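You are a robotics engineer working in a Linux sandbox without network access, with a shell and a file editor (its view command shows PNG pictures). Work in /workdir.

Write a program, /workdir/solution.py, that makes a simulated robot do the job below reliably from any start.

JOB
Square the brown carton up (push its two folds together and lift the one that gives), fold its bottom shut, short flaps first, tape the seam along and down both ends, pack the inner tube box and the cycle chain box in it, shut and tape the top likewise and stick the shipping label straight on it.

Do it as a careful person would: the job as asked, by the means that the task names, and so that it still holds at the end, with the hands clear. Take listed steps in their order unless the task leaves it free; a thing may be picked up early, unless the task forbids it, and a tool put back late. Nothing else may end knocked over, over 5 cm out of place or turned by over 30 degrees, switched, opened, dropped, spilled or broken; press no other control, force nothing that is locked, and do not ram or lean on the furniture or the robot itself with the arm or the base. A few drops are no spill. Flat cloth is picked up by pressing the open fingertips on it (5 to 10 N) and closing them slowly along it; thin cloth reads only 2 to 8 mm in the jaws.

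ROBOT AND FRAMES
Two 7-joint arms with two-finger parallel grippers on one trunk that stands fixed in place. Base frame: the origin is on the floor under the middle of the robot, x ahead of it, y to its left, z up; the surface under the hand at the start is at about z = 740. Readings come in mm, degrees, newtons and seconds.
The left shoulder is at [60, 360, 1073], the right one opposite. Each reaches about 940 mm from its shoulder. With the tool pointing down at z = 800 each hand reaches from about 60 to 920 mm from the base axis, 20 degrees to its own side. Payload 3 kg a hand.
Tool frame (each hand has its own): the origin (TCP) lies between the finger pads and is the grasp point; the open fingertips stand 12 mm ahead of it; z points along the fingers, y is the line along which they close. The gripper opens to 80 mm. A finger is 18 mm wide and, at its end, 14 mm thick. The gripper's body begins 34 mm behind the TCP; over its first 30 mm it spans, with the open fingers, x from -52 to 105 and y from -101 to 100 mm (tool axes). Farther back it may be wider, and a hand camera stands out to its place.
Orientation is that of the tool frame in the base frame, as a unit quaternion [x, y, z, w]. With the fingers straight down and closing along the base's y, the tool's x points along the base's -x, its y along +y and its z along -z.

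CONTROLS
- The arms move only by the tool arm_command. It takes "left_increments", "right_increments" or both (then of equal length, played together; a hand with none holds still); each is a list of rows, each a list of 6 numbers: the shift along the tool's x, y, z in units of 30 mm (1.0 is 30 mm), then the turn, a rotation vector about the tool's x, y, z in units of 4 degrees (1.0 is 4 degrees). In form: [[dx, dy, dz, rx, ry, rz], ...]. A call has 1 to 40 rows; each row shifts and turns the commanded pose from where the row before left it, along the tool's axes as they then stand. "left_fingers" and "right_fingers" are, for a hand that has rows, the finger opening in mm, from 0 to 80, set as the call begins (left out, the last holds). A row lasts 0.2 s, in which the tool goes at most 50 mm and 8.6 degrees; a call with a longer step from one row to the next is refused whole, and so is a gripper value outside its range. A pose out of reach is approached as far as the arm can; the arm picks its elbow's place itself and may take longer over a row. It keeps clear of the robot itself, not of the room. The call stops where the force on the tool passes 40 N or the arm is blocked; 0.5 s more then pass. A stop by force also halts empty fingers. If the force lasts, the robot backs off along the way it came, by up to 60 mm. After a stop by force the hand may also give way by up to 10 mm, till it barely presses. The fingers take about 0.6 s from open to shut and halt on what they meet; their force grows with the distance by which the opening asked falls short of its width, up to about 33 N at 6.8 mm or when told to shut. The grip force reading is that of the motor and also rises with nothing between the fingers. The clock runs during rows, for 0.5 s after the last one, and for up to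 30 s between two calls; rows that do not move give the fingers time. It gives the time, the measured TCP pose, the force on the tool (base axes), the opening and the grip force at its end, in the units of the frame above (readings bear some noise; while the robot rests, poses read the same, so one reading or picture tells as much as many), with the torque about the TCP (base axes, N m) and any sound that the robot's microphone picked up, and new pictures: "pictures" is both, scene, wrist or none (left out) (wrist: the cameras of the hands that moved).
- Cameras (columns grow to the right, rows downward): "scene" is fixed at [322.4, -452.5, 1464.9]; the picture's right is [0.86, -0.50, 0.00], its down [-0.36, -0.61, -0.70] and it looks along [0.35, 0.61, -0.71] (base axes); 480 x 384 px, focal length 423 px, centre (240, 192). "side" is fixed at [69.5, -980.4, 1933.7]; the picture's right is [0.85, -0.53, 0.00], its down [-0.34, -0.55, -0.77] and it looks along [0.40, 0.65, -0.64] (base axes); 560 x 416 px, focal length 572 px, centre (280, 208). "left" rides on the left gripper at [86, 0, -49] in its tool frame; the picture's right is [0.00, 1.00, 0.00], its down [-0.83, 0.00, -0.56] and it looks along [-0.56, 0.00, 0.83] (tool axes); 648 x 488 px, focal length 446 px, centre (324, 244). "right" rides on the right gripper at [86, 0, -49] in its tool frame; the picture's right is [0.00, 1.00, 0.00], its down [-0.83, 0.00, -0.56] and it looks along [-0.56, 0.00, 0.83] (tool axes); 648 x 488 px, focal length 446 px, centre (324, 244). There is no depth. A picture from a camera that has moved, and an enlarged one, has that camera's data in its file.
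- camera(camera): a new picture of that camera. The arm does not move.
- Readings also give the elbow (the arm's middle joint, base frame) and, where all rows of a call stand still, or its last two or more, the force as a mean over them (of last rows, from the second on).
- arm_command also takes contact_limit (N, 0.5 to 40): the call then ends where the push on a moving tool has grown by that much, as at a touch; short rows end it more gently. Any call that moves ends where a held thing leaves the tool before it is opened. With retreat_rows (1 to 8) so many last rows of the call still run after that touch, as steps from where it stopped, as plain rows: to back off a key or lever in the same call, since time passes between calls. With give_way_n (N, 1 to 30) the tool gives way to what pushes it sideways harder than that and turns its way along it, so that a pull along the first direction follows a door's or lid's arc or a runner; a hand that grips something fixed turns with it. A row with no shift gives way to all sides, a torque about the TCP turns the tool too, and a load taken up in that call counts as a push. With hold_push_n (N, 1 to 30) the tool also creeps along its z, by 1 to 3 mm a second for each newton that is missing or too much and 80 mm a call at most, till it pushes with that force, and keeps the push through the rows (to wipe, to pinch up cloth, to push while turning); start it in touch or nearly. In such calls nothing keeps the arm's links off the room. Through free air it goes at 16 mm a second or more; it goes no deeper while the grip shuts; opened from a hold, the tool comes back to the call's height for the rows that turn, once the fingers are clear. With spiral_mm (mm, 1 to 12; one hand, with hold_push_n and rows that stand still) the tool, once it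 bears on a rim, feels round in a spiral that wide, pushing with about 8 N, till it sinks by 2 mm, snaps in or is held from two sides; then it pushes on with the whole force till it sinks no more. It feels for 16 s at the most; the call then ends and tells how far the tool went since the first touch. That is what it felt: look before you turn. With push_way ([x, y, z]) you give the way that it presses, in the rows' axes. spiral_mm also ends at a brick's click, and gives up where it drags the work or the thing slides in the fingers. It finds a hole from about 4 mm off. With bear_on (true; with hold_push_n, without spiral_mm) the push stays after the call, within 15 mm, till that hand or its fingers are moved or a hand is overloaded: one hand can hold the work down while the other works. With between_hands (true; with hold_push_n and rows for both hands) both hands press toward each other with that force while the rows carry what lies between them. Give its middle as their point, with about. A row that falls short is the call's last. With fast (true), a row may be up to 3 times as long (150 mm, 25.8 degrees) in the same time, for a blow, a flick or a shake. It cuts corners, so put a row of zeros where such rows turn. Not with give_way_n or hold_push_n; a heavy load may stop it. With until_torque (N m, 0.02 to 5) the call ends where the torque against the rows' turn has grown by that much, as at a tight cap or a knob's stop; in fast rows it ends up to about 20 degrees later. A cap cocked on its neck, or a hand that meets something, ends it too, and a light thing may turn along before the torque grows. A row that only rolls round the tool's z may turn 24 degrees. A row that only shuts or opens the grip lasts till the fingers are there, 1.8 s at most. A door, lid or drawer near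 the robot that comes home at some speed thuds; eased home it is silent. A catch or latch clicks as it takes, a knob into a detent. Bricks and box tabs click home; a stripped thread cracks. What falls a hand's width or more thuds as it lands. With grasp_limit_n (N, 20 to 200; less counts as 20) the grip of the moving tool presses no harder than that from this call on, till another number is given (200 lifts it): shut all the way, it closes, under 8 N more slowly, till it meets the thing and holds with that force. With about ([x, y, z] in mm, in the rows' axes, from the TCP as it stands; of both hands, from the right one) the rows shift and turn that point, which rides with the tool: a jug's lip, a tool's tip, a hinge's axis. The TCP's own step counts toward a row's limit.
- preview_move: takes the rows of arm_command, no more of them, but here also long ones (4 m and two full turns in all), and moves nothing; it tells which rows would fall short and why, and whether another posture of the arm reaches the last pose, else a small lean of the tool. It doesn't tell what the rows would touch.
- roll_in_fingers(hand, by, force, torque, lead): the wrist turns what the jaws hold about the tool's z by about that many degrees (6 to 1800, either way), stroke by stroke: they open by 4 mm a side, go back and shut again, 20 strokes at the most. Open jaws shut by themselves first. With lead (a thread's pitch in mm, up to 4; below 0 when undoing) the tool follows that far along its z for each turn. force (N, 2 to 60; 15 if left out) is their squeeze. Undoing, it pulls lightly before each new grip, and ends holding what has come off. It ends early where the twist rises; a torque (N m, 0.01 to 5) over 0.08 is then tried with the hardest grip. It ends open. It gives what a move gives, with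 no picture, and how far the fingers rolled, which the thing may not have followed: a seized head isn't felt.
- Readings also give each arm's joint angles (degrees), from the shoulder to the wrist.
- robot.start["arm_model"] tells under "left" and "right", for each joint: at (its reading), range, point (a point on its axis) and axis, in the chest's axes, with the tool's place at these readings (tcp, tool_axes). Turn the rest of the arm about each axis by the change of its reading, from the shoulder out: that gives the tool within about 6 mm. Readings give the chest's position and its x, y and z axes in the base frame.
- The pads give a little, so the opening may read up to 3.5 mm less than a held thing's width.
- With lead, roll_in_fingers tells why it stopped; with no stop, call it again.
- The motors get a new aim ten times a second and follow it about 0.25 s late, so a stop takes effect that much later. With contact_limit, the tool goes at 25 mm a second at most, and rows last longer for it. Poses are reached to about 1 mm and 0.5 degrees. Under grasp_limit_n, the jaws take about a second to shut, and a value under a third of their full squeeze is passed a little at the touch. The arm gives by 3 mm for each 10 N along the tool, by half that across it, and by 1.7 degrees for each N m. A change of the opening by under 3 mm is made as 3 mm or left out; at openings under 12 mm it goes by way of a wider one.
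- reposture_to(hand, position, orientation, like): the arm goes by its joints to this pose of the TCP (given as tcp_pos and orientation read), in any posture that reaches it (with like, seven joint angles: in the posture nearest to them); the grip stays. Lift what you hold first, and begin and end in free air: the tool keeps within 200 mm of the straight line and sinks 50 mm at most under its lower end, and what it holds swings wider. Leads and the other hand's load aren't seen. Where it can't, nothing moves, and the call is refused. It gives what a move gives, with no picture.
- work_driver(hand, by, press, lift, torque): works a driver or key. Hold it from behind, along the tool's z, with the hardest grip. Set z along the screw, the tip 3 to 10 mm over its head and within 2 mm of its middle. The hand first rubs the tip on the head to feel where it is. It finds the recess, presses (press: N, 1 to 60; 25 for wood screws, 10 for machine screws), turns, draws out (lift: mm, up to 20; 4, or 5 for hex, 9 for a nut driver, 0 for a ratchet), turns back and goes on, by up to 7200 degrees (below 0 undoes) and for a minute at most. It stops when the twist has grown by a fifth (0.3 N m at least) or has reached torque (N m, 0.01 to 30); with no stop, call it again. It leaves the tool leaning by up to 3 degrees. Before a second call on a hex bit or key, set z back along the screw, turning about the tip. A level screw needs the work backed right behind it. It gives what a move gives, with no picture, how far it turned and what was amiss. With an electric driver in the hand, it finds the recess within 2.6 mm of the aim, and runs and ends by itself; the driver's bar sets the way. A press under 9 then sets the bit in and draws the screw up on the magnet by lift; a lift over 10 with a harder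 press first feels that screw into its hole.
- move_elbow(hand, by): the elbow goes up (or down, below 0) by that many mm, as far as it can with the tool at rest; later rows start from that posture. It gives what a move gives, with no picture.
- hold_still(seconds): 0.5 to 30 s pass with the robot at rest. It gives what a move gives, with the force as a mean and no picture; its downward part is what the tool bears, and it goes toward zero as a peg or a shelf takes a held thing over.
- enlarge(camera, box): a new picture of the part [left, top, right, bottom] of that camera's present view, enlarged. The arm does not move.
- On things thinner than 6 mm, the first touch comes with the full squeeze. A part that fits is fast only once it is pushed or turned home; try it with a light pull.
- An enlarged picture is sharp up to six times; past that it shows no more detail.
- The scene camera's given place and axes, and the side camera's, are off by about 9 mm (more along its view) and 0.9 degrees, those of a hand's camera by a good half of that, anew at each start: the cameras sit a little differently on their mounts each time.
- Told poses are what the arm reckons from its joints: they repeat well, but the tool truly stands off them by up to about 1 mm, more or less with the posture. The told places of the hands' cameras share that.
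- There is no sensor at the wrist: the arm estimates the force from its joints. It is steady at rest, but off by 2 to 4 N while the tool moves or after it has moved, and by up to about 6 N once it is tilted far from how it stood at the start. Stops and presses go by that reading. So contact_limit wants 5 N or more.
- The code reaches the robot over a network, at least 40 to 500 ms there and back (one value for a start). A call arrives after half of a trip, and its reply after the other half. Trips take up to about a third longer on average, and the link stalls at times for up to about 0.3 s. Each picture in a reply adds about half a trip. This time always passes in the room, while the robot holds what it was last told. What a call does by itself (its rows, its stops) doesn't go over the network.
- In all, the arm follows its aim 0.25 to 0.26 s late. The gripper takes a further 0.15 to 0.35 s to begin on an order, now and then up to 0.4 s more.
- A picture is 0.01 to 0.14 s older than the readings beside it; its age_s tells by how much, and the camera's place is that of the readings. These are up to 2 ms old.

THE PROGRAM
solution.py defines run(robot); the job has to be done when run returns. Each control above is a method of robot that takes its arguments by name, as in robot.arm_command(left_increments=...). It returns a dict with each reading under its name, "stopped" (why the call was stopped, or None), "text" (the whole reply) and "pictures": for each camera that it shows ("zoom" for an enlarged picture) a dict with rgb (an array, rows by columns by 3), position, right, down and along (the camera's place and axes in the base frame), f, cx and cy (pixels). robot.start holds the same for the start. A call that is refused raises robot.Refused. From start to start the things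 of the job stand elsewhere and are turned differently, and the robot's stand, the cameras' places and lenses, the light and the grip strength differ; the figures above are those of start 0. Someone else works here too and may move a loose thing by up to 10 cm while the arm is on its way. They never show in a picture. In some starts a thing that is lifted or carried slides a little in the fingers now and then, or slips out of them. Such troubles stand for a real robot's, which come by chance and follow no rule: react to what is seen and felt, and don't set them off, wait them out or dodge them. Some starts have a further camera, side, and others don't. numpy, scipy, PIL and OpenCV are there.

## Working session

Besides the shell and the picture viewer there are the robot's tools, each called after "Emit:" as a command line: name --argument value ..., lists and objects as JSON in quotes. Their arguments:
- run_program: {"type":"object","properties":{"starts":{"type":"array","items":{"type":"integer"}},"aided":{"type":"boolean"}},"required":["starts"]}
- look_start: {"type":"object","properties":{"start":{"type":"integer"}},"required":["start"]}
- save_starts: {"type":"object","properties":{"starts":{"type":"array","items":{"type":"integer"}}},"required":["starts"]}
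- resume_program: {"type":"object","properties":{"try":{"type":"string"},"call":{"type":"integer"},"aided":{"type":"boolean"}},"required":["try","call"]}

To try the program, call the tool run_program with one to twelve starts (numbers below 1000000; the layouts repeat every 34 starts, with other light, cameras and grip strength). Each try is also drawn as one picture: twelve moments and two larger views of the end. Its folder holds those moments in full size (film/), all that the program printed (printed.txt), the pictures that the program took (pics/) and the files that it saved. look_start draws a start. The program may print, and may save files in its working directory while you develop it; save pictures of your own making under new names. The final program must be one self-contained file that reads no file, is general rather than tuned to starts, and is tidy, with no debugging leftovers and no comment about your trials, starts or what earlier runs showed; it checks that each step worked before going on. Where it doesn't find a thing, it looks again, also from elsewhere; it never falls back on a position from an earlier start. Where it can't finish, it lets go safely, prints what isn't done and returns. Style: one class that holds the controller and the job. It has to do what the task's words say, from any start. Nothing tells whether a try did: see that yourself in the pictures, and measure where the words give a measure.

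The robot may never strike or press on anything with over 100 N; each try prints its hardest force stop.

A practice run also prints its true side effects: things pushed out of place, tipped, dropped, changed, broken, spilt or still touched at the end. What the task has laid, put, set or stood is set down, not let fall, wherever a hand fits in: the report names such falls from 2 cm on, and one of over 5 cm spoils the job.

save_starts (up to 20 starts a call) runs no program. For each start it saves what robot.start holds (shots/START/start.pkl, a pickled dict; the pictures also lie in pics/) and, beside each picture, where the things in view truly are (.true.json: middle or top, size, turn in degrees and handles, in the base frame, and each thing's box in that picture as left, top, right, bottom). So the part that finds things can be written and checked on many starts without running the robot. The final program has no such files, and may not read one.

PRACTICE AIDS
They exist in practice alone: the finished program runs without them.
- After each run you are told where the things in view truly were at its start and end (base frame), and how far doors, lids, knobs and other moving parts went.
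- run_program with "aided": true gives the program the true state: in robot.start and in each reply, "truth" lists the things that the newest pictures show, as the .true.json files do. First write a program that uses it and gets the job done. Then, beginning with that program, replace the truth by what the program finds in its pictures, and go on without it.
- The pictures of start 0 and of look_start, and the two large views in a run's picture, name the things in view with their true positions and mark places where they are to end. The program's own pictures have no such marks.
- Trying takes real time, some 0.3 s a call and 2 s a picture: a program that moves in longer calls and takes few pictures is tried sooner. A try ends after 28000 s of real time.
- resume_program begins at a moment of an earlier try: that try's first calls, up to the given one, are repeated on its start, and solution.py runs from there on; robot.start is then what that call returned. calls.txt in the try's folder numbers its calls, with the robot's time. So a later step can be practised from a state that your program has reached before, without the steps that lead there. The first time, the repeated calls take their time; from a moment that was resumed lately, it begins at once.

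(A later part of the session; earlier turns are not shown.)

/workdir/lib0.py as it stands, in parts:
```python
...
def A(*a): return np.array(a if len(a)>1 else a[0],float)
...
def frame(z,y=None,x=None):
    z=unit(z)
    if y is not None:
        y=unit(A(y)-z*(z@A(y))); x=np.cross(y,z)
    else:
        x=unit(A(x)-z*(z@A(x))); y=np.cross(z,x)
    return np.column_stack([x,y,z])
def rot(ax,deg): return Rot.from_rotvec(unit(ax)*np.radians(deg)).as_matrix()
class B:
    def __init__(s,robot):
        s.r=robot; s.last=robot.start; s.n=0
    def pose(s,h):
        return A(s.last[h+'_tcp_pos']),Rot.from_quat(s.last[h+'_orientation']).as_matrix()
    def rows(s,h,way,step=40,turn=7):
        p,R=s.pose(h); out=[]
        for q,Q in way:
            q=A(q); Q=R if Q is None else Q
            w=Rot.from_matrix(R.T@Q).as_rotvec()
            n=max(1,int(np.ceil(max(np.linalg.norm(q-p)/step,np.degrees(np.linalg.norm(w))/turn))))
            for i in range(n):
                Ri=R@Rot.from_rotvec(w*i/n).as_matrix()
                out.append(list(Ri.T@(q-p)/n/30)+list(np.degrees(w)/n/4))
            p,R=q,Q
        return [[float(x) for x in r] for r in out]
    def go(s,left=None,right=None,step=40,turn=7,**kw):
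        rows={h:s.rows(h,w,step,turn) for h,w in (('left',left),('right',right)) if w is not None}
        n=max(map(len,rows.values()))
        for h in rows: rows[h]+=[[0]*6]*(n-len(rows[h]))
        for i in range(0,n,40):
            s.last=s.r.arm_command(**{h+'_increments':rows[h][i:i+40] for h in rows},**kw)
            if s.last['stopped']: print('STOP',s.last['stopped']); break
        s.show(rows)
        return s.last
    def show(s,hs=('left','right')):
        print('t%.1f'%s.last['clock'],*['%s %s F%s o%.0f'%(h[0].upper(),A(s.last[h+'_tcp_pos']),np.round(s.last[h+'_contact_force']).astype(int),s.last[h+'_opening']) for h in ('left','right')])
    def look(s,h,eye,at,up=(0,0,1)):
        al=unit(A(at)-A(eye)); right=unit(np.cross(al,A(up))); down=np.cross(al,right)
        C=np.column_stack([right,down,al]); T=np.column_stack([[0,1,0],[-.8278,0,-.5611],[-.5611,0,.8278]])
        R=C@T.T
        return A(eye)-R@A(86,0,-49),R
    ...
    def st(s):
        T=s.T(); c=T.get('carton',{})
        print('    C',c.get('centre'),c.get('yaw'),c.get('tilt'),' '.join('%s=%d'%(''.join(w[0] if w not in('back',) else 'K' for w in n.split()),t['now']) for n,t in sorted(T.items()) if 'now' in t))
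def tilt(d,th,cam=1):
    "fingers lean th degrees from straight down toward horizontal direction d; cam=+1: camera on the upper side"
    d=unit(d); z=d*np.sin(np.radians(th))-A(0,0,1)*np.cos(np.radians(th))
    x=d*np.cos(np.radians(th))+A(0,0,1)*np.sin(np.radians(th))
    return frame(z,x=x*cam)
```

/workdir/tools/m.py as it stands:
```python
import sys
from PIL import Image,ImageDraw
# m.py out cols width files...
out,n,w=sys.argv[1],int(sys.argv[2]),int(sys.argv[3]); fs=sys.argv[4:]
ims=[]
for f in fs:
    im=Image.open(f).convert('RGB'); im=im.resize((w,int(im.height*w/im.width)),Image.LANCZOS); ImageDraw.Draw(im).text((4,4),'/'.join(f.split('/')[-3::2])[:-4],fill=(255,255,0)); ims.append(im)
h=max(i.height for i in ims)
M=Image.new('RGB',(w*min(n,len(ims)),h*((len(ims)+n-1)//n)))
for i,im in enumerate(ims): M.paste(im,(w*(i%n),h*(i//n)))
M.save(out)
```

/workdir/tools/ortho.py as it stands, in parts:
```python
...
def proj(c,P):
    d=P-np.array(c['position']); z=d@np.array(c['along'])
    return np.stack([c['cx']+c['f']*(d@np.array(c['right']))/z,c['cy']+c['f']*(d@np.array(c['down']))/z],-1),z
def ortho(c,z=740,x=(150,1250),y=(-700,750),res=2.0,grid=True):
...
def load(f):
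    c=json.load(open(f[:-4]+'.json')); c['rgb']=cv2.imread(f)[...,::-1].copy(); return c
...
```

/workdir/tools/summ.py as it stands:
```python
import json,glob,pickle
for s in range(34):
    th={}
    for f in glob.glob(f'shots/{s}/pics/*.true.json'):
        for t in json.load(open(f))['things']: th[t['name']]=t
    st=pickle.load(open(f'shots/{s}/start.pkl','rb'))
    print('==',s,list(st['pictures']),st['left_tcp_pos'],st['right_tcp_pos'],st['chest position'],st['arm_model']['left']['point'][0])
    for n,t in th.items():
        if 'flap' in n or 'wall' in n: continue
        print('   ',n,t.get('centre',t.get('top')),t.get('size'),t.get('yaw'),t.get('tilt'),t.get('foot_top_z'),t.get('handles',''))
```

Emit:
run_program --starts '[9]' --aided true

```text
start 9: the program ran to its end; ended at 18 s after 10 calls; force stops 0; side effects: spares carton is still touched; spares carton right is still touched; spares carton back is still touched; spares carton left is still touched; picture: runs/009_start9/film.png
truly, at the start (base frame, mm): brown carton middle [578.0, 195.0, 742.0], turned -90.0 degrees; inner tube box middle [561.0, 505.0, 764.0], turned -116.0 degrees; brown carton inside top [538.0, 195.0, 818.0], turned -90.0 degrees; cycle chain box middle [463.0, 425.0, 756.0], turned -95.0 degrees; shipping label middle [683.0, 435.0, 815.0], turned -90.0 degrees; brown carton back bottom flap middle [494.0, 45.0, 751.0], turned to 0.0 degrees (shut 90.0, open 0.0); brown carton back wall middle [578.0, 45.0, 751.0], turned to 178.0 degrees (shut 90.0, open 0.0); brown carton front bottom flap middle [494.0, 195.0, 742.0], turned to 0.0 degrees (shut 90.0, open 0.0); brown carton left bottom flap middle [498.0, 230.0, 748.0], turned to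 0.0 degrees (shut 90.0, open 0.0); brown carton left wall middle [578.0, 230.0, 748.0], turned to 2.0 degrees (shut 90.0, open 0.0); brown carton back top flap middle [662.0, 45.0, 751.0], turned to 0.0 degrees (shut 90.0, open 0.0); brown carton front top flap middle [662.0, 195.0, 742.0], turned to 0.0 degrees (shut 90.0, open 0.0); red tape gun middle [602.0, -183.0, 769.0], turned 5.0 degrees; brown carton left top flap middle [658.0, 230.0, 748.0], turned to 0.0 degrees (shut 90.0, open 0.0)
truly, at the end (base frame, mm): brown carton middle [578.0, 212.0, 742.0], turned -90.0 degrees; inner tube box middle [561.0, 505.0, 764.0], turned -116.0 degrees; brown carton inside top [538.0, 212.0, 819.0], turned -90.0 degrees; cycle chain box middle [463.0, 425.0, 756.0], turned -95.0 degrees; shipping label middle [683.0, 435.0, 815.0], turned -90.0 degrees; brown carton left wall middle [578.0, 248.0, 749.0], turned to 2.0 degrees (shut 90.0, open 0.0); brown carton right wall middle [579.0, 27.0, 744.0], turned to 2.0 degrees (shut 90.0, open 0.0); brown carton left top flap middle [658.0, 248.0, 749.0], turned to 0.0 degrees (shut 90.0, open 0.0); brown carton right bottom flap middle [499.0, 27.0, 744.0], turned to -0.0 degrees (shut 90.0, open 0.0); brown carton left bottom flap middle [498.0, 247.0, 749.0], turned to 0.0 degrees (shut 90.0, open 0.0); brown carton right top flap middle [659.0, 28.0, 744.0], turned to -0.0 degrees (shut 90.0, open 0.0); brown carton back wall middle [579.0, 63.0, 751.0], turned to 178.0 degrees (shut 90.0, open 0.0); red tape gun middle [602.0, -183.0, 769.0], turned 5.0 degrees; brown carton front top flap middle [662.0, 213.0, 742.0], turned to 0.0 degrees (shut 90.0, open 0.0); brown carton back bottom flap middle [495.0, 62.0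, 751.0], turned to 0.0 degrees (shut 90.0, open 0.0); brown carton back top flap middle [663.0, 63.0, 751.0], turned to 0.0 degrees (shut 90.0, open 0.0)
truly, parts that move: brown carton back bottom flap turns from 90 (shut) to 0 (open) degrees: 0 at the start, 0 to 0 on the way, 0 at the end; brown carton back wall turns from 90 (shut) to 0 (open) degrees: 178 at the start, 178 to 178 on the way, 178 at the end; brown carton front bottom flap turns from 90 (shut) to 0 (open) degrees: 0 at the start, 0 to 0 on the way, 0 at the end; brown carton left bottom flap turns from 90 (shut) to 0 (open) degrees: 0 at the start, 0 to 0 on the way, 0 at the end; brown carton left wall turns from 90 (shut) to 0 (open) degrees: 2 at the start, 2 to 2 on the way, 2 at the end; brown carton back top flap turns from 90 (shut) to 0 (open) degrees: 0 at the start, 0 to 0 on the way, 0 at the end; brown carton front top flap turns from 90 (shut) to 0 (open) degrees: 0 at the start, 0 to 0 on the way, 0 at the end; brown carton left top flap turns from 90 (shut) to 0 (open) degrees: 0 at the start, 0 to 0 on the way, 0 at the end
t3.3 L [578.3 326.5 860.9] F[1 0 2] o40 R [576.9 -87.3 860.4] F[ 1  0 -1] o40
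    C [578.0, 195.0, 742.0] -90.0 0 Kbf=0 Ktf=0 Kw=178 fbf=0 ftf=0 lbf=0 ltf=0 lw=2
t6.5 L [578.2 327.5 753.9] F[ 1 -1  1] o40 R [578.7 -87.7 753.4] F[ 1 -2 -4] o40
    C [578.0, 195.0, 742.0] -90.0 0 Kbf=0 Ktf=0 Kw=178 fbf=0 ftf=0 lbf=0 ltf=0 lw=2
t7.7 L [577.8 317.6 753.8] F[2 0 0] o40 R [578.3 -78.2 753.5] F[ 2 -2 -2] o40
    C [578.0, 195.0, 742.0] -90.0 0 Kbf=0 Ktf=0 Kw=178 fbf=0 ftf=0 lbf=0 ltf=0 lw=2
t9.0 L [577.8 317.6 753.8] F[2 0 1] o40 R [577.9 -76.  753.6] F[ 1 -2 -2] o40
    C [578.0, 195.0, 742.0] -90.0 0 Kbf=0 Ktf=0 Kw=178 fbf=0 ftf=0 lbf=0 ltf=0 lw=2
t10.2 L [577.8 317.8 753.8] F[2 0 1] o40 R [578.1 -72.8 753.6] F[ 1 -2 -3] o40
    C [578.0, 196.0, 742.0] -90.0 0 Kbf=0 Ktf=0 Kw=178 fbf=0 ftf=0 lbf=0 ltf=0 lw=2
t11.4 L [577.8 317.6 753.8] F[2 0 1] o40 R [577.9 -70.  754.1] F[ 3 -1 -2] o40
    C [578.0, 199.0, 742.0] -90.0 0 Kbf=0 Ktf=0 Kw=178 fbf=0 ftf=0 lbf=0 ltf=0 lw=2
t12.8 L [577.5 319.1 753.7] F[2 3 1] o40 R [578.  -67.7 754.2] F[ 0 -6 -2] o40
    C [577.0, 201.0, 742.0] -90.0 0 Kbf=0 Ktf=0 Kw=178 fbf=0 ftf=0 lbf=0 ltf=0 lw=2
t14.7 L [577.7 323.6 753.9] F[ 2 14  2] o40 R [578.8 -63.1 753.7] F[  2 -16   0] o40
    C [578.0, 205.0, 742.0] -90.0 0 Kbf=0 Ktf=0 Kw=178 fbf=0 ftf=0 lbf=0 ltf=0 lw=2
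t17.2 L [578.2 330.4 754.7] F[ 1 28  3] o40 R [579.2 -56.  753.2] F[  1 -33   4] o40
    C [578.0, 212.0, 742.0] -90.0 0 Kbf=0 Ktf=0 Kw=178 fbf=0 ftf=0 lbf=0 ltf=0 lw=2
```

```bash
cd /workdir; cat lib0.py > solution.py; cat >> solution.py <<'E'
def run(robot):
    b=B(robot)
    u=A(0,-1,0); z=A(0,0,1)
    b.last=robot.camera(camera='scene') if 0 else b.last
    L0=A(578,317.5,754); R0=A(578,-57.5,754)
    RR=tilt(-u,0,-1)
    for ph in (6,12,20,30,40,50,60,70,80,90,100):
        s,c=np.sin(np.radians(ph)),np.cos(np.radians(ph))
        th=np.interp(ph,[30,90,100],[0,40,48]); hl=np.interp(ph,[40,60,90,100],[0,8,24,34])
        relax=np.interp(ph,[0,20,40],[0,4,8])
        Lp=L0+u*(150*(1-c)-relax)+z*hl+u*(hl+4*np.interp(ph,[40,60],[0,1]))*c/max(s,.5)
        Rp=R0+z*(150*s-np.interp(ph,[0,40,90],[0,3,12]))
        b.go(left=[(Lp,tilt(u,th,-1))],right=[(Rp,RR)],step=8,turn=3,pictures='scene' if ph in (30,90) else 'none'); b.st()
    b.go(right=[(Rp+u*60+z*20,RR)],step=8); b.st()
    robot.camera(camera='side')
    b.last=robot.hold_still(seconds=5); b.st()
E
```

```text
(no output)
```

Emit:
resume_program --try "009_start9" --call 8 --aided true

```text
start 9: the program ran to its end; ended at 40 s after 14 calls; force stops 2, the hardest at 42 N; side effects: spares carton back is still touched; picture: runs/010_start9/film.png
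truly, at the start (base frame, mm): brown carton middle [578.0, 195.0, 742.0], turned -90.0 degrees; inner tube box middle [561.0, 505.0, 764.0], turned -116.0 degrees; brown carton inside top [538.0, 195.0, 818.0], turned -90.0 degrees; cycle chain box middle [463.0, 425.0, 756.0], turned -95.0 degrees; shipping label middle [683.0, 435.0, 815.0], turned -90.0 degrees; brown carton back bottom flap middle [494.0, 45.0, 751.0], turned to 0.0 degrees (shut 90.0, open 0.0); brown carton back wall middle [578.0, 45.0, 751.0], turned to 178.0 degrees (shut 90.0, open 0.0); brown carton front bottom flap middle [494.0, 195.0, 742.0], turned to 0.0 degrees (shut 90.0, open 0.0); brown carton left bottom flap middle [498.0, 230.0, 748.0], turned to 0.0 degrees (shut 90.0, open 0.0); brown carton left wall middle [578.0, 230.0, 748.0], turned to 2.0 degrees (shut 90.0, open 0.0); brown carton back top flap middle [662.0, 45.0, 751.0], turned to 0.0 degrees (shut 90.0, open 0.0); brown carton front top flap middle [662.0, 195.0, 742.0], turned to 0.0 degrees (shut 90.0, open 0.0); red tape gun middle [602.0, -183.0, 769.0], turned 5.0 degrees; brown carton left top flap middle [658.0, 230.0, 748.0], turned to 0.0 degrees (shut 90.0, open 0.0)
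truly, at the end (base frame, mm): brown carton middle [576.0, -3.0, 742.0], turned -90.0 degrees; inner tube box middle [561.0, 505.0, 764.0], turned -116.0 degrees; cycle chain box middle [463.0, 425.0, 756.0], turned -95.0 degrees; shipping label middle [683.0, 435.0, 815.0], turned -90.0 degrees; brown carton left wall middle [575.0, 111.0, 819.0], turned to 91.6 degrees (shut 90.0, open 0.0); brown carton right wall middle [576.0, -113.0, 819.0], turned to 91.6 degrees (shut 90.0, open 0.0); brown carton left top flap middle [655.0, 111.0, 819.0], turned to 0.0 degrees (shut 90.0, open 0.0); brown carton left bottom flap middle [495.0, 111.0, 819.0], turned to 0.0 degrees (shut 90.0, open 0.0); brown carton right top flap middle [656.0, -112.0, 819.0], turned to 0.6 degrees (shut 90.0, open 0.0); brown carton back wall middle [576.0, 1.0, 895.0], turned to 88.4 degrees (shut 90.0, open 0.0); brown carton right bottom flap middle [496.0, -113.0, 819.0], turned to 0.0 degrees (shut 90.0, open 0.0); brown carton back top flap middle [659.0, 2.0, 895.0], turned to 0.1 degrees (shut 90.0, open 0.0); brown carton back bottom flap middle [492.0, 1.0, 895.0], turned to 0.1 degrees (shut 90.0, open 0.0); red tape gun middle [602.0, -183.0, 769.0], turned 5.0 degrees; brown carton front top flap middle [659.0, -3.0, 742.0], turned to 0.0 degrees (shut 90.0, open 0.0); brown carton front bottom flap middle [492.0, -3.0, 742.0], turned to 0.0 degrees (shut 90.0, open 0.0)
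truly, parts that move: brown carton back bottom flap turns from 90 (shut) to 0 (open) degrees: 0 at the start, 0 to 0.1 on the way, 0.1 at the end; brown carton back wall turns from 90 (shut) to 0 (open) degrees: 178 at the start, 53.6 to 178 on the way, 88.4 at the end; brown carton front bottom flap turns from 90 (shut) to 0 (open) degrees: 0 at the start, 0 to 0.2 on the way, 0 at the end; brown carton left bottom flap turns from 90 (shut) to 0 (open) degrees: 0 at the start, 0 to 0 on the way, 0 at the end; brown carton left wall turns from 90 (shut) to 0 (open) degrees: 2 at the start, 2 to 126.4 on the way, 91.6 at the end; brown carton back top flap turns from 90 (shut) to 0 (open) degrees: 0 at the start, 0 to 0.1 on the way, 0.1 at the end; brown carton front top flap turns from 90 (shut) to 0 (open) degrees: 0 at the start, 0 to 0.1 on the way, 0 at the end; brown carton left top flap turns from 90 (shut) to 0 (open) degrees: 0 at the start, 0 to 0 on the way, 0 at the end
t16.2 L [577.4 322.7 753.6] F[ 3 24  1] o40 R [578.6 -63.  768. ] F[  1 -24   0] o40
    C [577.0, 204.0, 742.0] -90.0 0 Kbf=0 Ktf=0 Kw=172 fbf=0 ftf=0 lbf=0 ltf=0 lw=7
t17.7 L [578.4 320.7 753.5] F[ 2 33 -1] o40 R [579.3 -60.8 786.6] F[  2 -34   4] o40
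    C [578.0, 202.0, 742.0] -90.0 0 Kbf=0 Ktf=0 Kw=163 fbf=0 ftf=0 lbf=0 ltf=0 lw=16
STOP stopped in row 3 (left hand): the force on the tool passed its limit at 42 N (the readings are from after the stop); the commanded pose is now the measured one
t19.1 L [577.8 319.4 754.3] F[-2  4  0] o40 R [579.2 -62.2 799. ] F[ 0 -3 -2] o40
    C [577.0, 200.0, 747.0] -90.0 2 Kbf=0 Ktf=0 Kw=165 fbf=0 ftf=0 lbf=0 ltf=0 lw=14
t20.7 L [578.  306.2 754. ] F[0 9 0] o40 R [578.9 -59.  827.3] F[ 1 -7  0] o40
    C [578.0, 187.0, 742.0] -90.0 0 Kbf=0 Ktf=0 Kw=146 fbf=0 ftf=0 lbf=0 ltf=0 lw=33
t22.3 L [578.6 291.3 754.3] F[ 3 11  0] o40 R [578.4 -58.1 849.1] F[  2 -11   5] o40
    C [578.0, 171.0, 743.0] -90.0 1 Kbf=0 Ktf=0 Kw=135 fbf=0 ftf=0 lbf=0 ltf=0 lw=44
STOP stopped in row 4 (right hand): the force on the tool passed its limit at 40 N (the readings are from after the stop); the commanded pose is now the measured one
t23.9 L [577.1 274.7 756.4] F[ 2  2 -1] o40 R [577.7 -56.9 863.5] F[ 1 -2 -3] o40
    C [577.0, 153.0, 747.0] -90.0 0 Kbf=0 Ktf=0 Kw=126 fbf=0 ftf=0 lbf=0 ltf=0 lw=53
t25.4 L [578.1 243.5 761.3] F[0 2 0] o40 R [577.7 -57.1 877.5] F[ 2 -2 -1] o40
    C [577.0, 121.0, 748.0] -90.0 3 Kbf=0 Ktf=0 Kw=108 fbf=0 ftf=0 lbf=0 ltf=0 lw=71
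t26.8 L [578.6 219.9 767.6] F[ 1  2 -2] o40 R [578.4 -57.6 886.8] F[ 1 -4 -3] o40
    C [578.0, 96.0, 752.0] -90.0 4 Kbf=0 Ktf=0 Kw=97 fbf=0 ftf=0 lbf=0 ltf=0 lw=82
t28.2 L [577.9 197.9 773.4] F[0 3 0] o40 R [577.8 -58.2 891.7] F[ 2 -6 -3] o40
    C [577.0, 70.0, 745.0] -90.0 0 Kbf=0 Ktf=0 Kw=92 fbf=0 ftf=0 lbf=0 ltf=0 lw=87
t29.6 L [578.8 180.7 777.9] F[ 0 12  1] o40 R [579.3 -61.3 892. ] F[  1 -13  -1] o40
    C [578.0, 50.0, 763.0] -90.0 6 Kbf=0 Ktf=0 Kw=90 fbf=0 ftf=0 lbf=0 ltf=0 lw=89 rbf=0 rtf=0 rw=89
t31.4 L [577.  151.5 787.5] F[-1  4  0] o40 R [576.7 -53.  889.9] F[ 2 -4 -3] o40
    C [576.0, -5.0, 758.0] -90.0 8 Kbf=0 Ktf=0 Kw=53 fbf=0 ftf=0 lbf=0 ltf=0 lw=126 rbf=0 rtf=0 rw=126
t34.1 L [576.8 150.5 787.4] F[-1  1  1] o40 R [ 577.7 -117.5  909. ] F[ 1 -1 -2] o40
    C [576.0, -3.0, 742.0] -90.0 0 Kbf=0 Ktf=0 Kw=88 ftf=0 lbf=0 ltf=0 lw=91 rbf=0 rtf=0 rw=91
    C [576.0, -3.0, 742.0] -90.0 0 Kbf=0 Ktf=0 Kw=88 ftf=0 lbf=0 ltf=0 lw=91 rbf=0 rtf=0 rw=91
```

```bash
cd /workdir; ls runs/010_start9/pics/ runs/010_start9/film; cat runs/010_start9/calls.txt | tr '\n' ';'; python3 tools/m.py v/b.png 3 560 $(ls runs/010_start9/pics/*.png | tail -3)
```

```text
runs/010_start9/film:
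00_0s.png
01_6s.png
02_6s.png
03_13s.png
04_19s.png
05_21s.png
06_21s.png
07_27s.png
08_30s.png
09_40s.png
10_40s.png
11_40s.png

runs/010_start9/pics/:
016_scene.json
016_scene.png
023_scene.json
023_scene.png
026_side.json
026_side.png
1 3.3 s arm_command;2 6.5 s arm_command;3 7.7 s arm_command;4 9.0 s arm_command;5 10.2 s arm_command;6 11.4 s arm_command;7 12.8 s arm_command;8 14.7 s arm_command;9 16.2 s arm_command;10 17.7 s arm_command;11 19.1 s arm_command;12 20.7 s arm_command;13 22.3 s arm_command;14 23.9 s arm_command;15 25.4 s arm_command;16 26.8 s arm_command;17 28.2 s arm_command;18 29.6 s arm_command;19 31.4 s arm_command;20 34.1 s arm_command;21 34.4 s camera;22 40.3 s hold_still;
```

View /workdir/v/b.png

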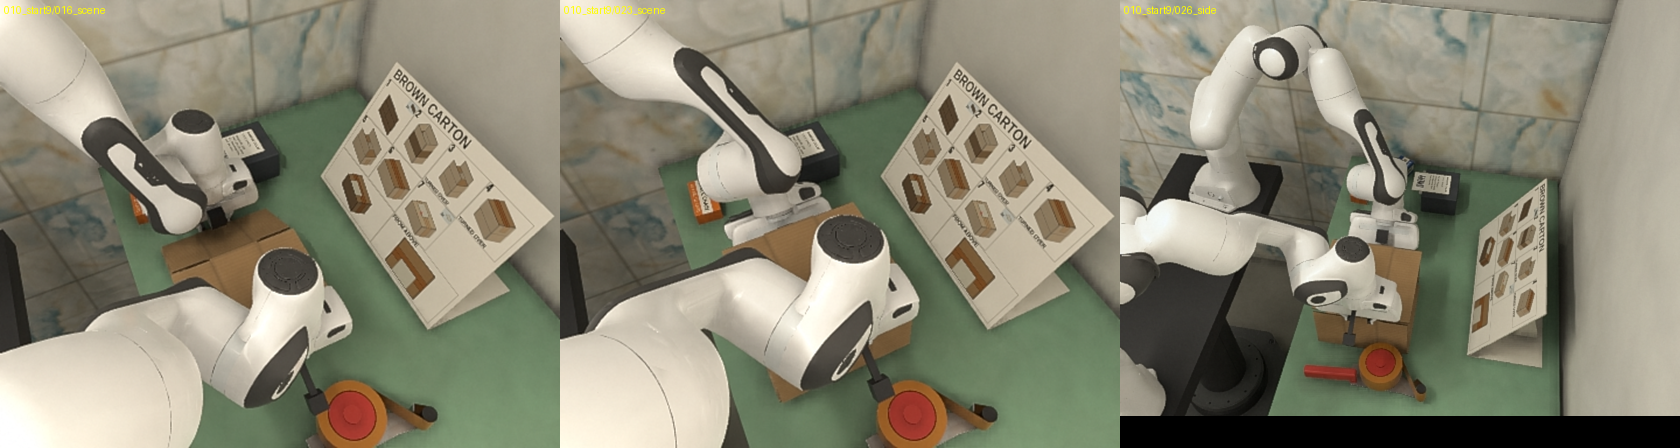

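```bash
cd /workdir; python3 - <<'E'
s=open('lib0.py').read()
s=s.replace("s.r=robot; s.last=robot.start; s.n=0","s.r=robot; s.last=robot.start; s.n=0; s.cmd={h:s.pose(h) for h in ('left','right')}; s.quiet=False")
s=s.replace("p,R=s.pose(h); out=[]","p,R=s.cmd[h]; out=[]")
s=s.replace("        return [[float(x) for x in r] for r in out]","        s.cmd[h]=(p,R)\n        return [[float(x) for x in r] for r in out]")
s=s.replace("if s.last['stopped']: print('STOP',s.last['stopped']); break","if s.last['stopped']:\n                print('STOP',s.last['stopped'][:90]); s.cmd={h:s.pose(h) for h in ('left','right')}; break")
s=s.replace("        s.show(rows)\n","        if not s.quiet: s.show(rows)\n")
s=s.replace("' '.join('%s=%d'%","' '.join('%s=%.0f'%")
s+='''
def _pic(s,cam):
    r=s.r.camera(camera=cam)
    if 'truth' in r: s.last=dict(s.last,truth=r['truth'])
    return r['pictures'][cam]
B.pic=_pic
'''
open('lib0.py','w').write(s)
E
cat lib0.py > solution.py; cat >> solution.py <<'E'
def run(robot):
    b=B(robot); b.quiet=True
    u=A(0,-1,0); z=A(0,0,1); x=A(1,0,0)
    p,R=b.cmd['right']; q,Q=b.cmd['left']
    b.go(right=[(p+z*60,R)],left=[(q-u*40+z*10,Q)],step=15,right_fingers=0); b.st()
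    b.go(left=[(q-u*70+z*150,Q),(A(450,330,1050),frame(-z,y=(0,1,0)))]); b.st()
    b.pic('side'); b.st()
    T=b.T(); t=T['back bottom flap']; print(t); H=A(t['pivot'])
    D=frame(-z,y=(0,1,0))
    # fingertip touches the flap 55 mm from its hinge
    def at(a,r=55):
        a=np.radians(a); d=A(-np.cos(a),0,-np.sin(a)); n=A(-np.sin(a),0,np.cos(a))
        R=rot((0,1,0),-min(np.degrees(a)*.75,70))@frame(-z,y=(0,-1,0))
        return H+d*r+n*(2+6)-R[:,2]*6,R
    b.go(right=[(at(0)[0]+z*60,at(0)[1])])
    for top in (20,45,70,90):
        b.go(right=[at(a) for a in range(0,top+1,5)],step=10); b.show(); b.st()
        b.go(right=[at(a) for a in range(top,-11,-5)],step=10); b.st()
    b.last=robot.hold_still(seconds=10); b.st()
    b.pic('side')
E
```

```text
(no output)
```

Emit:
resume_program --try "010_start9" --call 22 --aided true

```text
start 9: the program ran to its end; ended at 91 s after 14 calls; force stops 2, the hardest at 42 N; side effects: none; picture: runs/011_start9/film.png
truly, at the start (base frame, mm): brown carton middle [578.0, 195.0, 742.0], turned -90.0 degrees; inner tube box middle [561.0, 505.0, 764.0], turned -116.0 degrees; brown carton inside top [538.0, 195.0, 818.0], turned -90.0 degrees; cycle chain box middle [463.0, 425.0, 756.0], turned -95.0 degrees; shipping label middle [683.0, 435.0, 815.0], turned -90.0 degrees; brown carton back bottom flap middle [494.0, 45.0, 751.0], turned to 0.0 degrees (shut 90.0, open 0.0); brown carton back wall middle [578.0, 45.0, 751.0], turned to 178.0 degrees (shut 90.0, open 0.0); brown carton front bottom flap middle [494.0, 195.0, 742.0], turned to 0.0 degrees (shut 90.0, open 0.0); brown carton left bottom flap middle [498.0, 230.0, 748.0], turned to 0.0 degrees (shut 90.0, open 0.0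); brown carton left wall middle [578.0, 230.0, 748.0], turned to 2.0 degrees (shut 90.0, open 0.0); brown carton back top flap middle [662.0, 45.0, 751.0], turned to 0.0 degrees (shut 90.0, open 0.0); brown carton front top flap middle [662.0, 195.0, 742.0], turned to 0.0 degrees (shut 90.0, open 0.0); red tape gun middle [602.0, -183.0, 769.0], turned 5.0 degrees; brown carton left top flap middle [658.0, 230.0, 748.0], turned to 0.0 degrees (shut 90.0, open 0.0)
truly, at the end (base frame, mm): brown carton middle [633.0, 78.0, 742.0], turned -96.0 degrees; inner tube box middle [561.0, 505.0, 764.0], turned -116.0 degrees; brown carton inside top [594.0, 82.0, 819.0], turned -96.0 degrees; cycle chain box middle [463.0, 425.0, 756.0], turned -95.0 degrees; shipping label middle [683.0, 435.0, 815.0], turned -90.0 degrees; brown carton back bottom flap middle [539.0, -27.0, 839.0], turned to 7.4 degrees (shut 90.0, open 0.0); brown carton right bottom flap middle [537.0, -83.0, 790.0], turned to -3.6 degrees (shut 90.0, open 0.0); brown carton back wall middle [622.0, -35.0, 844.0], turned to 139.2 degrees (shut 90.0, open 0.0); brown carton right wall middle [616.0, -90.0, 792.0], turned to 40.8 degrees (shut 90.0, open 0.0); brown carton front bottom flap middle [549.0, 86.0, 743.0], turned to 1.3 degrees (shut 90.0, open 0.0); brown carton left bottom flap middle [559.0, 140.0, 795.0], turned to 0.0 degrees (shut 90.0, open 0.0); brown carton back top flap middle [705.0, -44.0, 843.0], turned to 0.1 degrees (shut 90.0, open 0.0); red tape gun middle [602.0, -183.0, 769.0], turned 5.0 degrees; brown carton left wall middle [638.0, 132.0, 794.0], turned to 40.8 degrees (shut 90.0, open 0.0); brown carton right top flap middle [696.0, -97.0, 791.0], turned to 0.6 degrees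 (shut 90.0, open 0.0); brown carton left top flap middle [718.0, 124.0, 794.0], turned to 0.0 degrees (shut 90.0, open 0.0)
truly, parts that move: brown carton back bottom flap turns from 90 (shut) to 0 (open) degrees: 0 at the start, 0 to 25.2 on the way, 7.4 at the end; brown carton back wall turns from 90 (shut) to 0 (open) degrees: 178 at the start, 53.6 to 178 on the way, 139.2 at the end; brown carton front bottom flap turns from 90 (shut) to 0 (open) degrees: 0 at the start, 0 to 2.2 on the way, 1.3 at the end; brown carton left bottom flap turns from 90 (shut) to 0 (open) degrees: 0 at the start, 0 to 0 on the way, 0 at the end; brown carton left wall turns from 90 (shut) to 0 (open) degrees: 2 at the start, 2 to 126.4 on the way, 40.8 at the end; brown carton back top flap turns from 90 (shut) to 0 (open) degrees: 0 at the start, 0 to 0.1 on the way, 0.1 at the end; brown carton front top flap turns from 90 (shut) to 0 (open) degrees: 0 at the start, 0 to 1.1 on the way, 1.1 at the end; brown carton left top flap turns from 90 (shut) to 0 (open) degrees: 0 at the start, 0 to 0 on the way, 0 at the end
    C [573.0, 6.0, 742.0] -88.0 0 Kbf=0 Ktf=0 Kw=103 fbf=0 ftf=0 lbf=0 ltf=0 lw=77 rbf=0 rtf=1 rw=77
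    C [573.0, 6.0, 742.0] -88.0 0 Kbf=0 Ktf=0 Kw=103 fbf=0 ftf=0 lbf=0 ltf=0 lw=77 rbf=0 rtf=1 rw=77
    C [573.0, 6.0, 742.0] -88.0 0 Kbf=0 Ktf=0 Kw=103 fbf=0 ftf=0 lbf=0 ltf=0 lw=77 rbf=0 rtf=1 rw=77
{'name': 'brown carton back bottom flap', 'centre': [491.0, -30.0, 892.0], 'handles': [[462.0, -67.0, 892.0]], 'moves': 'turns', 'axis': [0.04, -1.0, 0.0], 'pivot': [529.0, -29.0, 892.0], 'now': 0.1, 'shut_open': [90.0, 0.0]}
t53.2 L [ 448.9  330.5 1049.1] F[0 0 1] o40 R [472.2 -28.9 890.6] F[ 0 -2  7] o0
    C [574.0, 6.0, 742.0] -88.0 0 Kbf=15 Ktf=0 Kw=103 fbf=0 ftf=0 lbf=0 ltf=0 lw=77 rbf=-1 rtf=1 rw=77
    C [574.0, 7.0, 742.0] -88.0 0 Kbf=3 Ktf=0 Kw=104 fbf=0 ftf=0 lbf=0 ltf=0 lw=76 rbf=-1 rtf=1 rw=76
t58.4 L [ 448.9  330.6 1049.1] F[1 0 1] o40 R [480.1 -29.2 867.9] F[ 0 -1  6] o0
    C [588.0, 36.0, 745.0] -89.0 2 Kbf=25 Ktf=0 Kw=118 fbf=2 ftf=0 lbf=0 lw=62 rbf=-10 rtf=1 rw=62
    C [585.0, 41.0, 742.0] -91.0 0 Kbf=10 Ktf=0 Kw=121 fbf=1 lbf=0 ltf=0 lw=59 rbf=-3 rtf=1 rw=59
t65.7 L [ 449.1  330.7 1049. ] F[0 0 0] o40 R [498.1 -29.1 847.2] F[-1  4 -2] o0
    C [622.0, 71.0, 743.0] -95.0 1 Kbf=10 Ktf=0 Kw=142 fbf=1 ftf=1 lbf=0 lw=38 rbf=-5 rtf=1 rw=38
    C [622.0, 71.0, 742.0] -95.0 0 Kbf=8 Ktf=0 Kw=138 fbf=1 lbf=0 ltf=0 lw=42 rbf=-4 rtf=1 rw=42
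t74.8 L [ 449.1  330.7 1049. ] F[0 1 1] o40 R [515.7 -28.7 839.7] F[-3  3 -3] o0
    C [633.0, 78.0, 743.0] -96.0 1 Kbf=8 Ktf=0 Kw=146 fbf=1 ftf=1 lbf=0 lw=34 rbf=-5 rtf=1 rw=34
    C [633.0, 78.0, 742.0] -96.0 0 Kbf=7 Ktf=0 Kw=139 fbf=1 lbf=0 ltf=0 lw=41 rbf=-4 rtf=1 rw=41
    C [633.0, 78.0, 742.0] -96.0 0 Kbf=7 Ktf=0 Kw=139 fbf=1 lbf=0 ltf=0 lw=41 rbf=-4 rtf=1 rw=41
```

```bash
cd /workdir
cat > kin.py <<'E'
import numpy as np
from scipy.spatial.transform import Rotation as Rot
class Arm:
    def __init__(s,start,h):
        m=start['arm_model'][h]; c=np.array(start['chest position'])
        s.at=np.array(m['at']); s.rng=np.array(m['range']); s.P=np.array(m['point'])+c; s.W=np.array(m['axis']); s.W/=np.linalg.norm(s.W,axis=1)[:,None]
        s.tcp=np.array(m['tcp'])+c; s.R=Rot.from_matrix(np.array(m['tool_axes']).T).as_matrix()
    def fk(s,q):
        q=np.atleast_2d(q); n=len(q); R=np.tile(np.eye(3),(n,1,1)); t=np.zeros((n,3)); P=[];W=[]
        for j in range(7):
            P.append(R@s.P[j]+t); W.append(R@s.W[j])
            Rj=Rot.from_rotvec(np.radians(q[:,j]-s.at[j])[:,None]*s.W[j]).as_matrix()
            R=R@Rj; t=P[-1]-R@s.P[j]
        return R@s.tcp+t,R@s.R,np.stack(P,1),np.stack(W,1)
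    def ik(s,p,R,q0,it=40,bias=0.15):
        p=np.atleast_2d(p); q=np.tile(q0,(len(p),1)).astype(float) if np.ndim(q0)==1 else q0.copy()
        mid=s.rng.mean(1); half=(s.rng[:,1]-s.rng[:,0])/2
        for i in range(it):
            t,Rt,P,W=s.fk(q)
            e=np.concatenate([(p-t)/300,Rot.from_matrix(R@Rt.transpose(0,2,1)).as_rotvec()],1)
            J=np.concatenate([np.cross(W,t[:,None]-P)/300,W],2).transpose(0,2,1)
            Ji=J.transpose(0,2,1)@np.linalg.inv(J@J.transpose(0,2,1)+2e-3*np.eye(6))
            g=-bias*((q-mid)/half)**7*(i<it-6)
            d=(Ji@(e-(J@g[...,None])[...,0])[...,None])[...,0]+g
            d*=np.minimum(1,.4/np.abs(d).max(1).clip(1e-9))[:,None]
            q=np.clip(q+np.degrees(d),s.rng[:,0],s.rng[:,1])
        return q,np.linalg.norm(e,axis=1)*300
E
python3 - <<'E'
import sys; sys.path.insert(0,'tools')
from ortho import *
from kin import *
st=pickle.load(open('shots/0/start.pkl','rb'))
a=Arm(st,'right'); print(a.fk(np.array([42.4, 59.2, -34.4, 71.7, -4.0, 67.3, 111.7]))[0])
a=Arm(st,'left'); print(a.fk(np.array([10.1, 33.9, -1.1, 122.6, 33.8, 25.5, -113.6]))[0])
# gun outline at its top plane, in the gun's frame
def gunview(f,z,X=(-170,180),Y=(-80,80),res=.3):
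    c=load(f); xs=np.arange(*X,res); ys=np.arange(Y[1],Y[0],-res); GX,GY=np.meshgrid(xs,ys)
    a=np.radians(5); P=np.stack([652+GX*np.cos(a)-GY*np.sin(a),-233+GX*np.sin(a)+GY*np.cos(a),np.full_like(GX,z)],-1)
    uv,d=proj(c,P); im=cv2.remap(c['rgb'],(uv[...,0]-.5).astype('f4'),(uv[...,1]-.5).astype('f4'),cv2.INTER_CUBIC)
    im=np.clip((im/255.)**.7*255,0,255).astype('u1')
    for g in range(-160,181,20):
        r=int((g-X[0])/res); im[::4,r:r+1]=(255,255,0); cv2.putText(im,str(g),(r,10),0,.35,(255,255,0))
    for g in range(-60,81,20):
        r=int((Y[1]-g)/res); im[r:r+1,::4]=(255,255,0); cv2.putText(im,str(g),(0,r),0,.35,(255,255,0))
    return im
cv2.imwrite('v/a.png',np.vstack([gunview('runs/003_start0/pics/003_right.png',785),gunview('runs/003_start0/pics/004_right.png',795)])[...,::-1])
E
```

```text
[[ 759.8330329  -209.9037149   850.11830199]]
[[608.19139179 269.32857099 760.84658631]]
```

View /workdir/v/a.png

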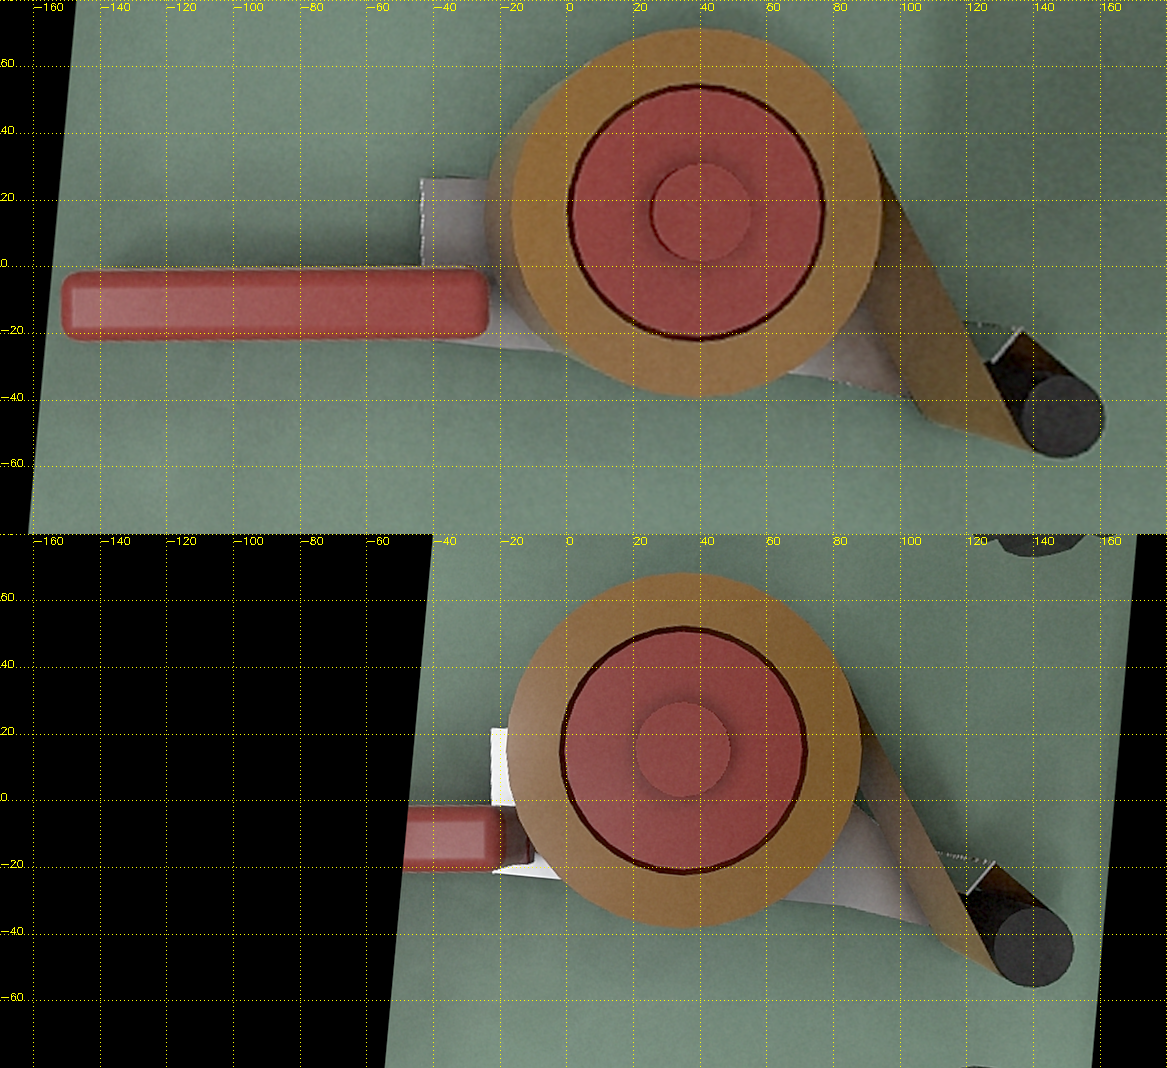

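```bash
cd /workdir
cat >> lib0.py <<'E'
X_,Y_,Z_=np.eye(3)
def gunpose(roller,beta,s=-X_,grip=(-179,-33,0)):
    "tool pose with the roller centre at roller, travel s, handle tilted back by beta"
    h=-s*np.sin(np.radians(beta))+Z_*np.cos(np.radians(beta))
    R=frame(np.cross(s,Z_),x=h)
    return A(roller)-R@A(grip),R
E
cat lib0.py > solution.py; cat >> solution.py <<'E'
def run(robot):
    b=B(robot)
    G=rot(Z_,5)@frame(-Z_,y=Y_); g=A(615.6,-253.2,769)
    pl,Rl=b.look('left',A(520,215,880),A(520,-140,790),up=(0,0,-1))
    b.go(right=[(g+Z_*100,G)],left=[(A(480,250,1050),None)],right_fingers=50)
    b.go(right=[(g,G)],step=12)
    b.go(right=[(g,G)]*4,right_fingers=0); print(b.last['right_finger_force'])
    b.go(right=[(g+Z_*200,G)],step=20); b.last=robot.hold_still(seconds=1); b.show(); print(b.last['right_ft_torque'])
    b.pic('side'); print(b.T().get('red tape gun'))
    b.go(right=[gunpose((620,-150,860),10)],left=[(pl+Z_*100,Rl),(pl,Rl)]);b.last=robot.hold_still(seconds=1); b.show(); print(b.last['right_ft_torque'],b.last['right_joint angles'])
    b.go(right=[gunpose((600,-150,765),10)],step=15,pictures='wrist'); b.pic('left');  print(b.T().get('red tape gun'))
    for z in (756,753,751,749):
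        b.go(right=[gunpose((600,-150,z),10)],step=3)
    b.pic('left')
    for x in (590,575,550,520):
        b.go(right=[gunpose((x,-150,749),10)],step=5); print(b.last['right_ft_torque'],b.last['right_opening'])
    b.pic('left'); print(b.last['text']); print([t for t in b.last['truth'] if 'carton' not in t['name']])
E
```

```text
(no output)
```

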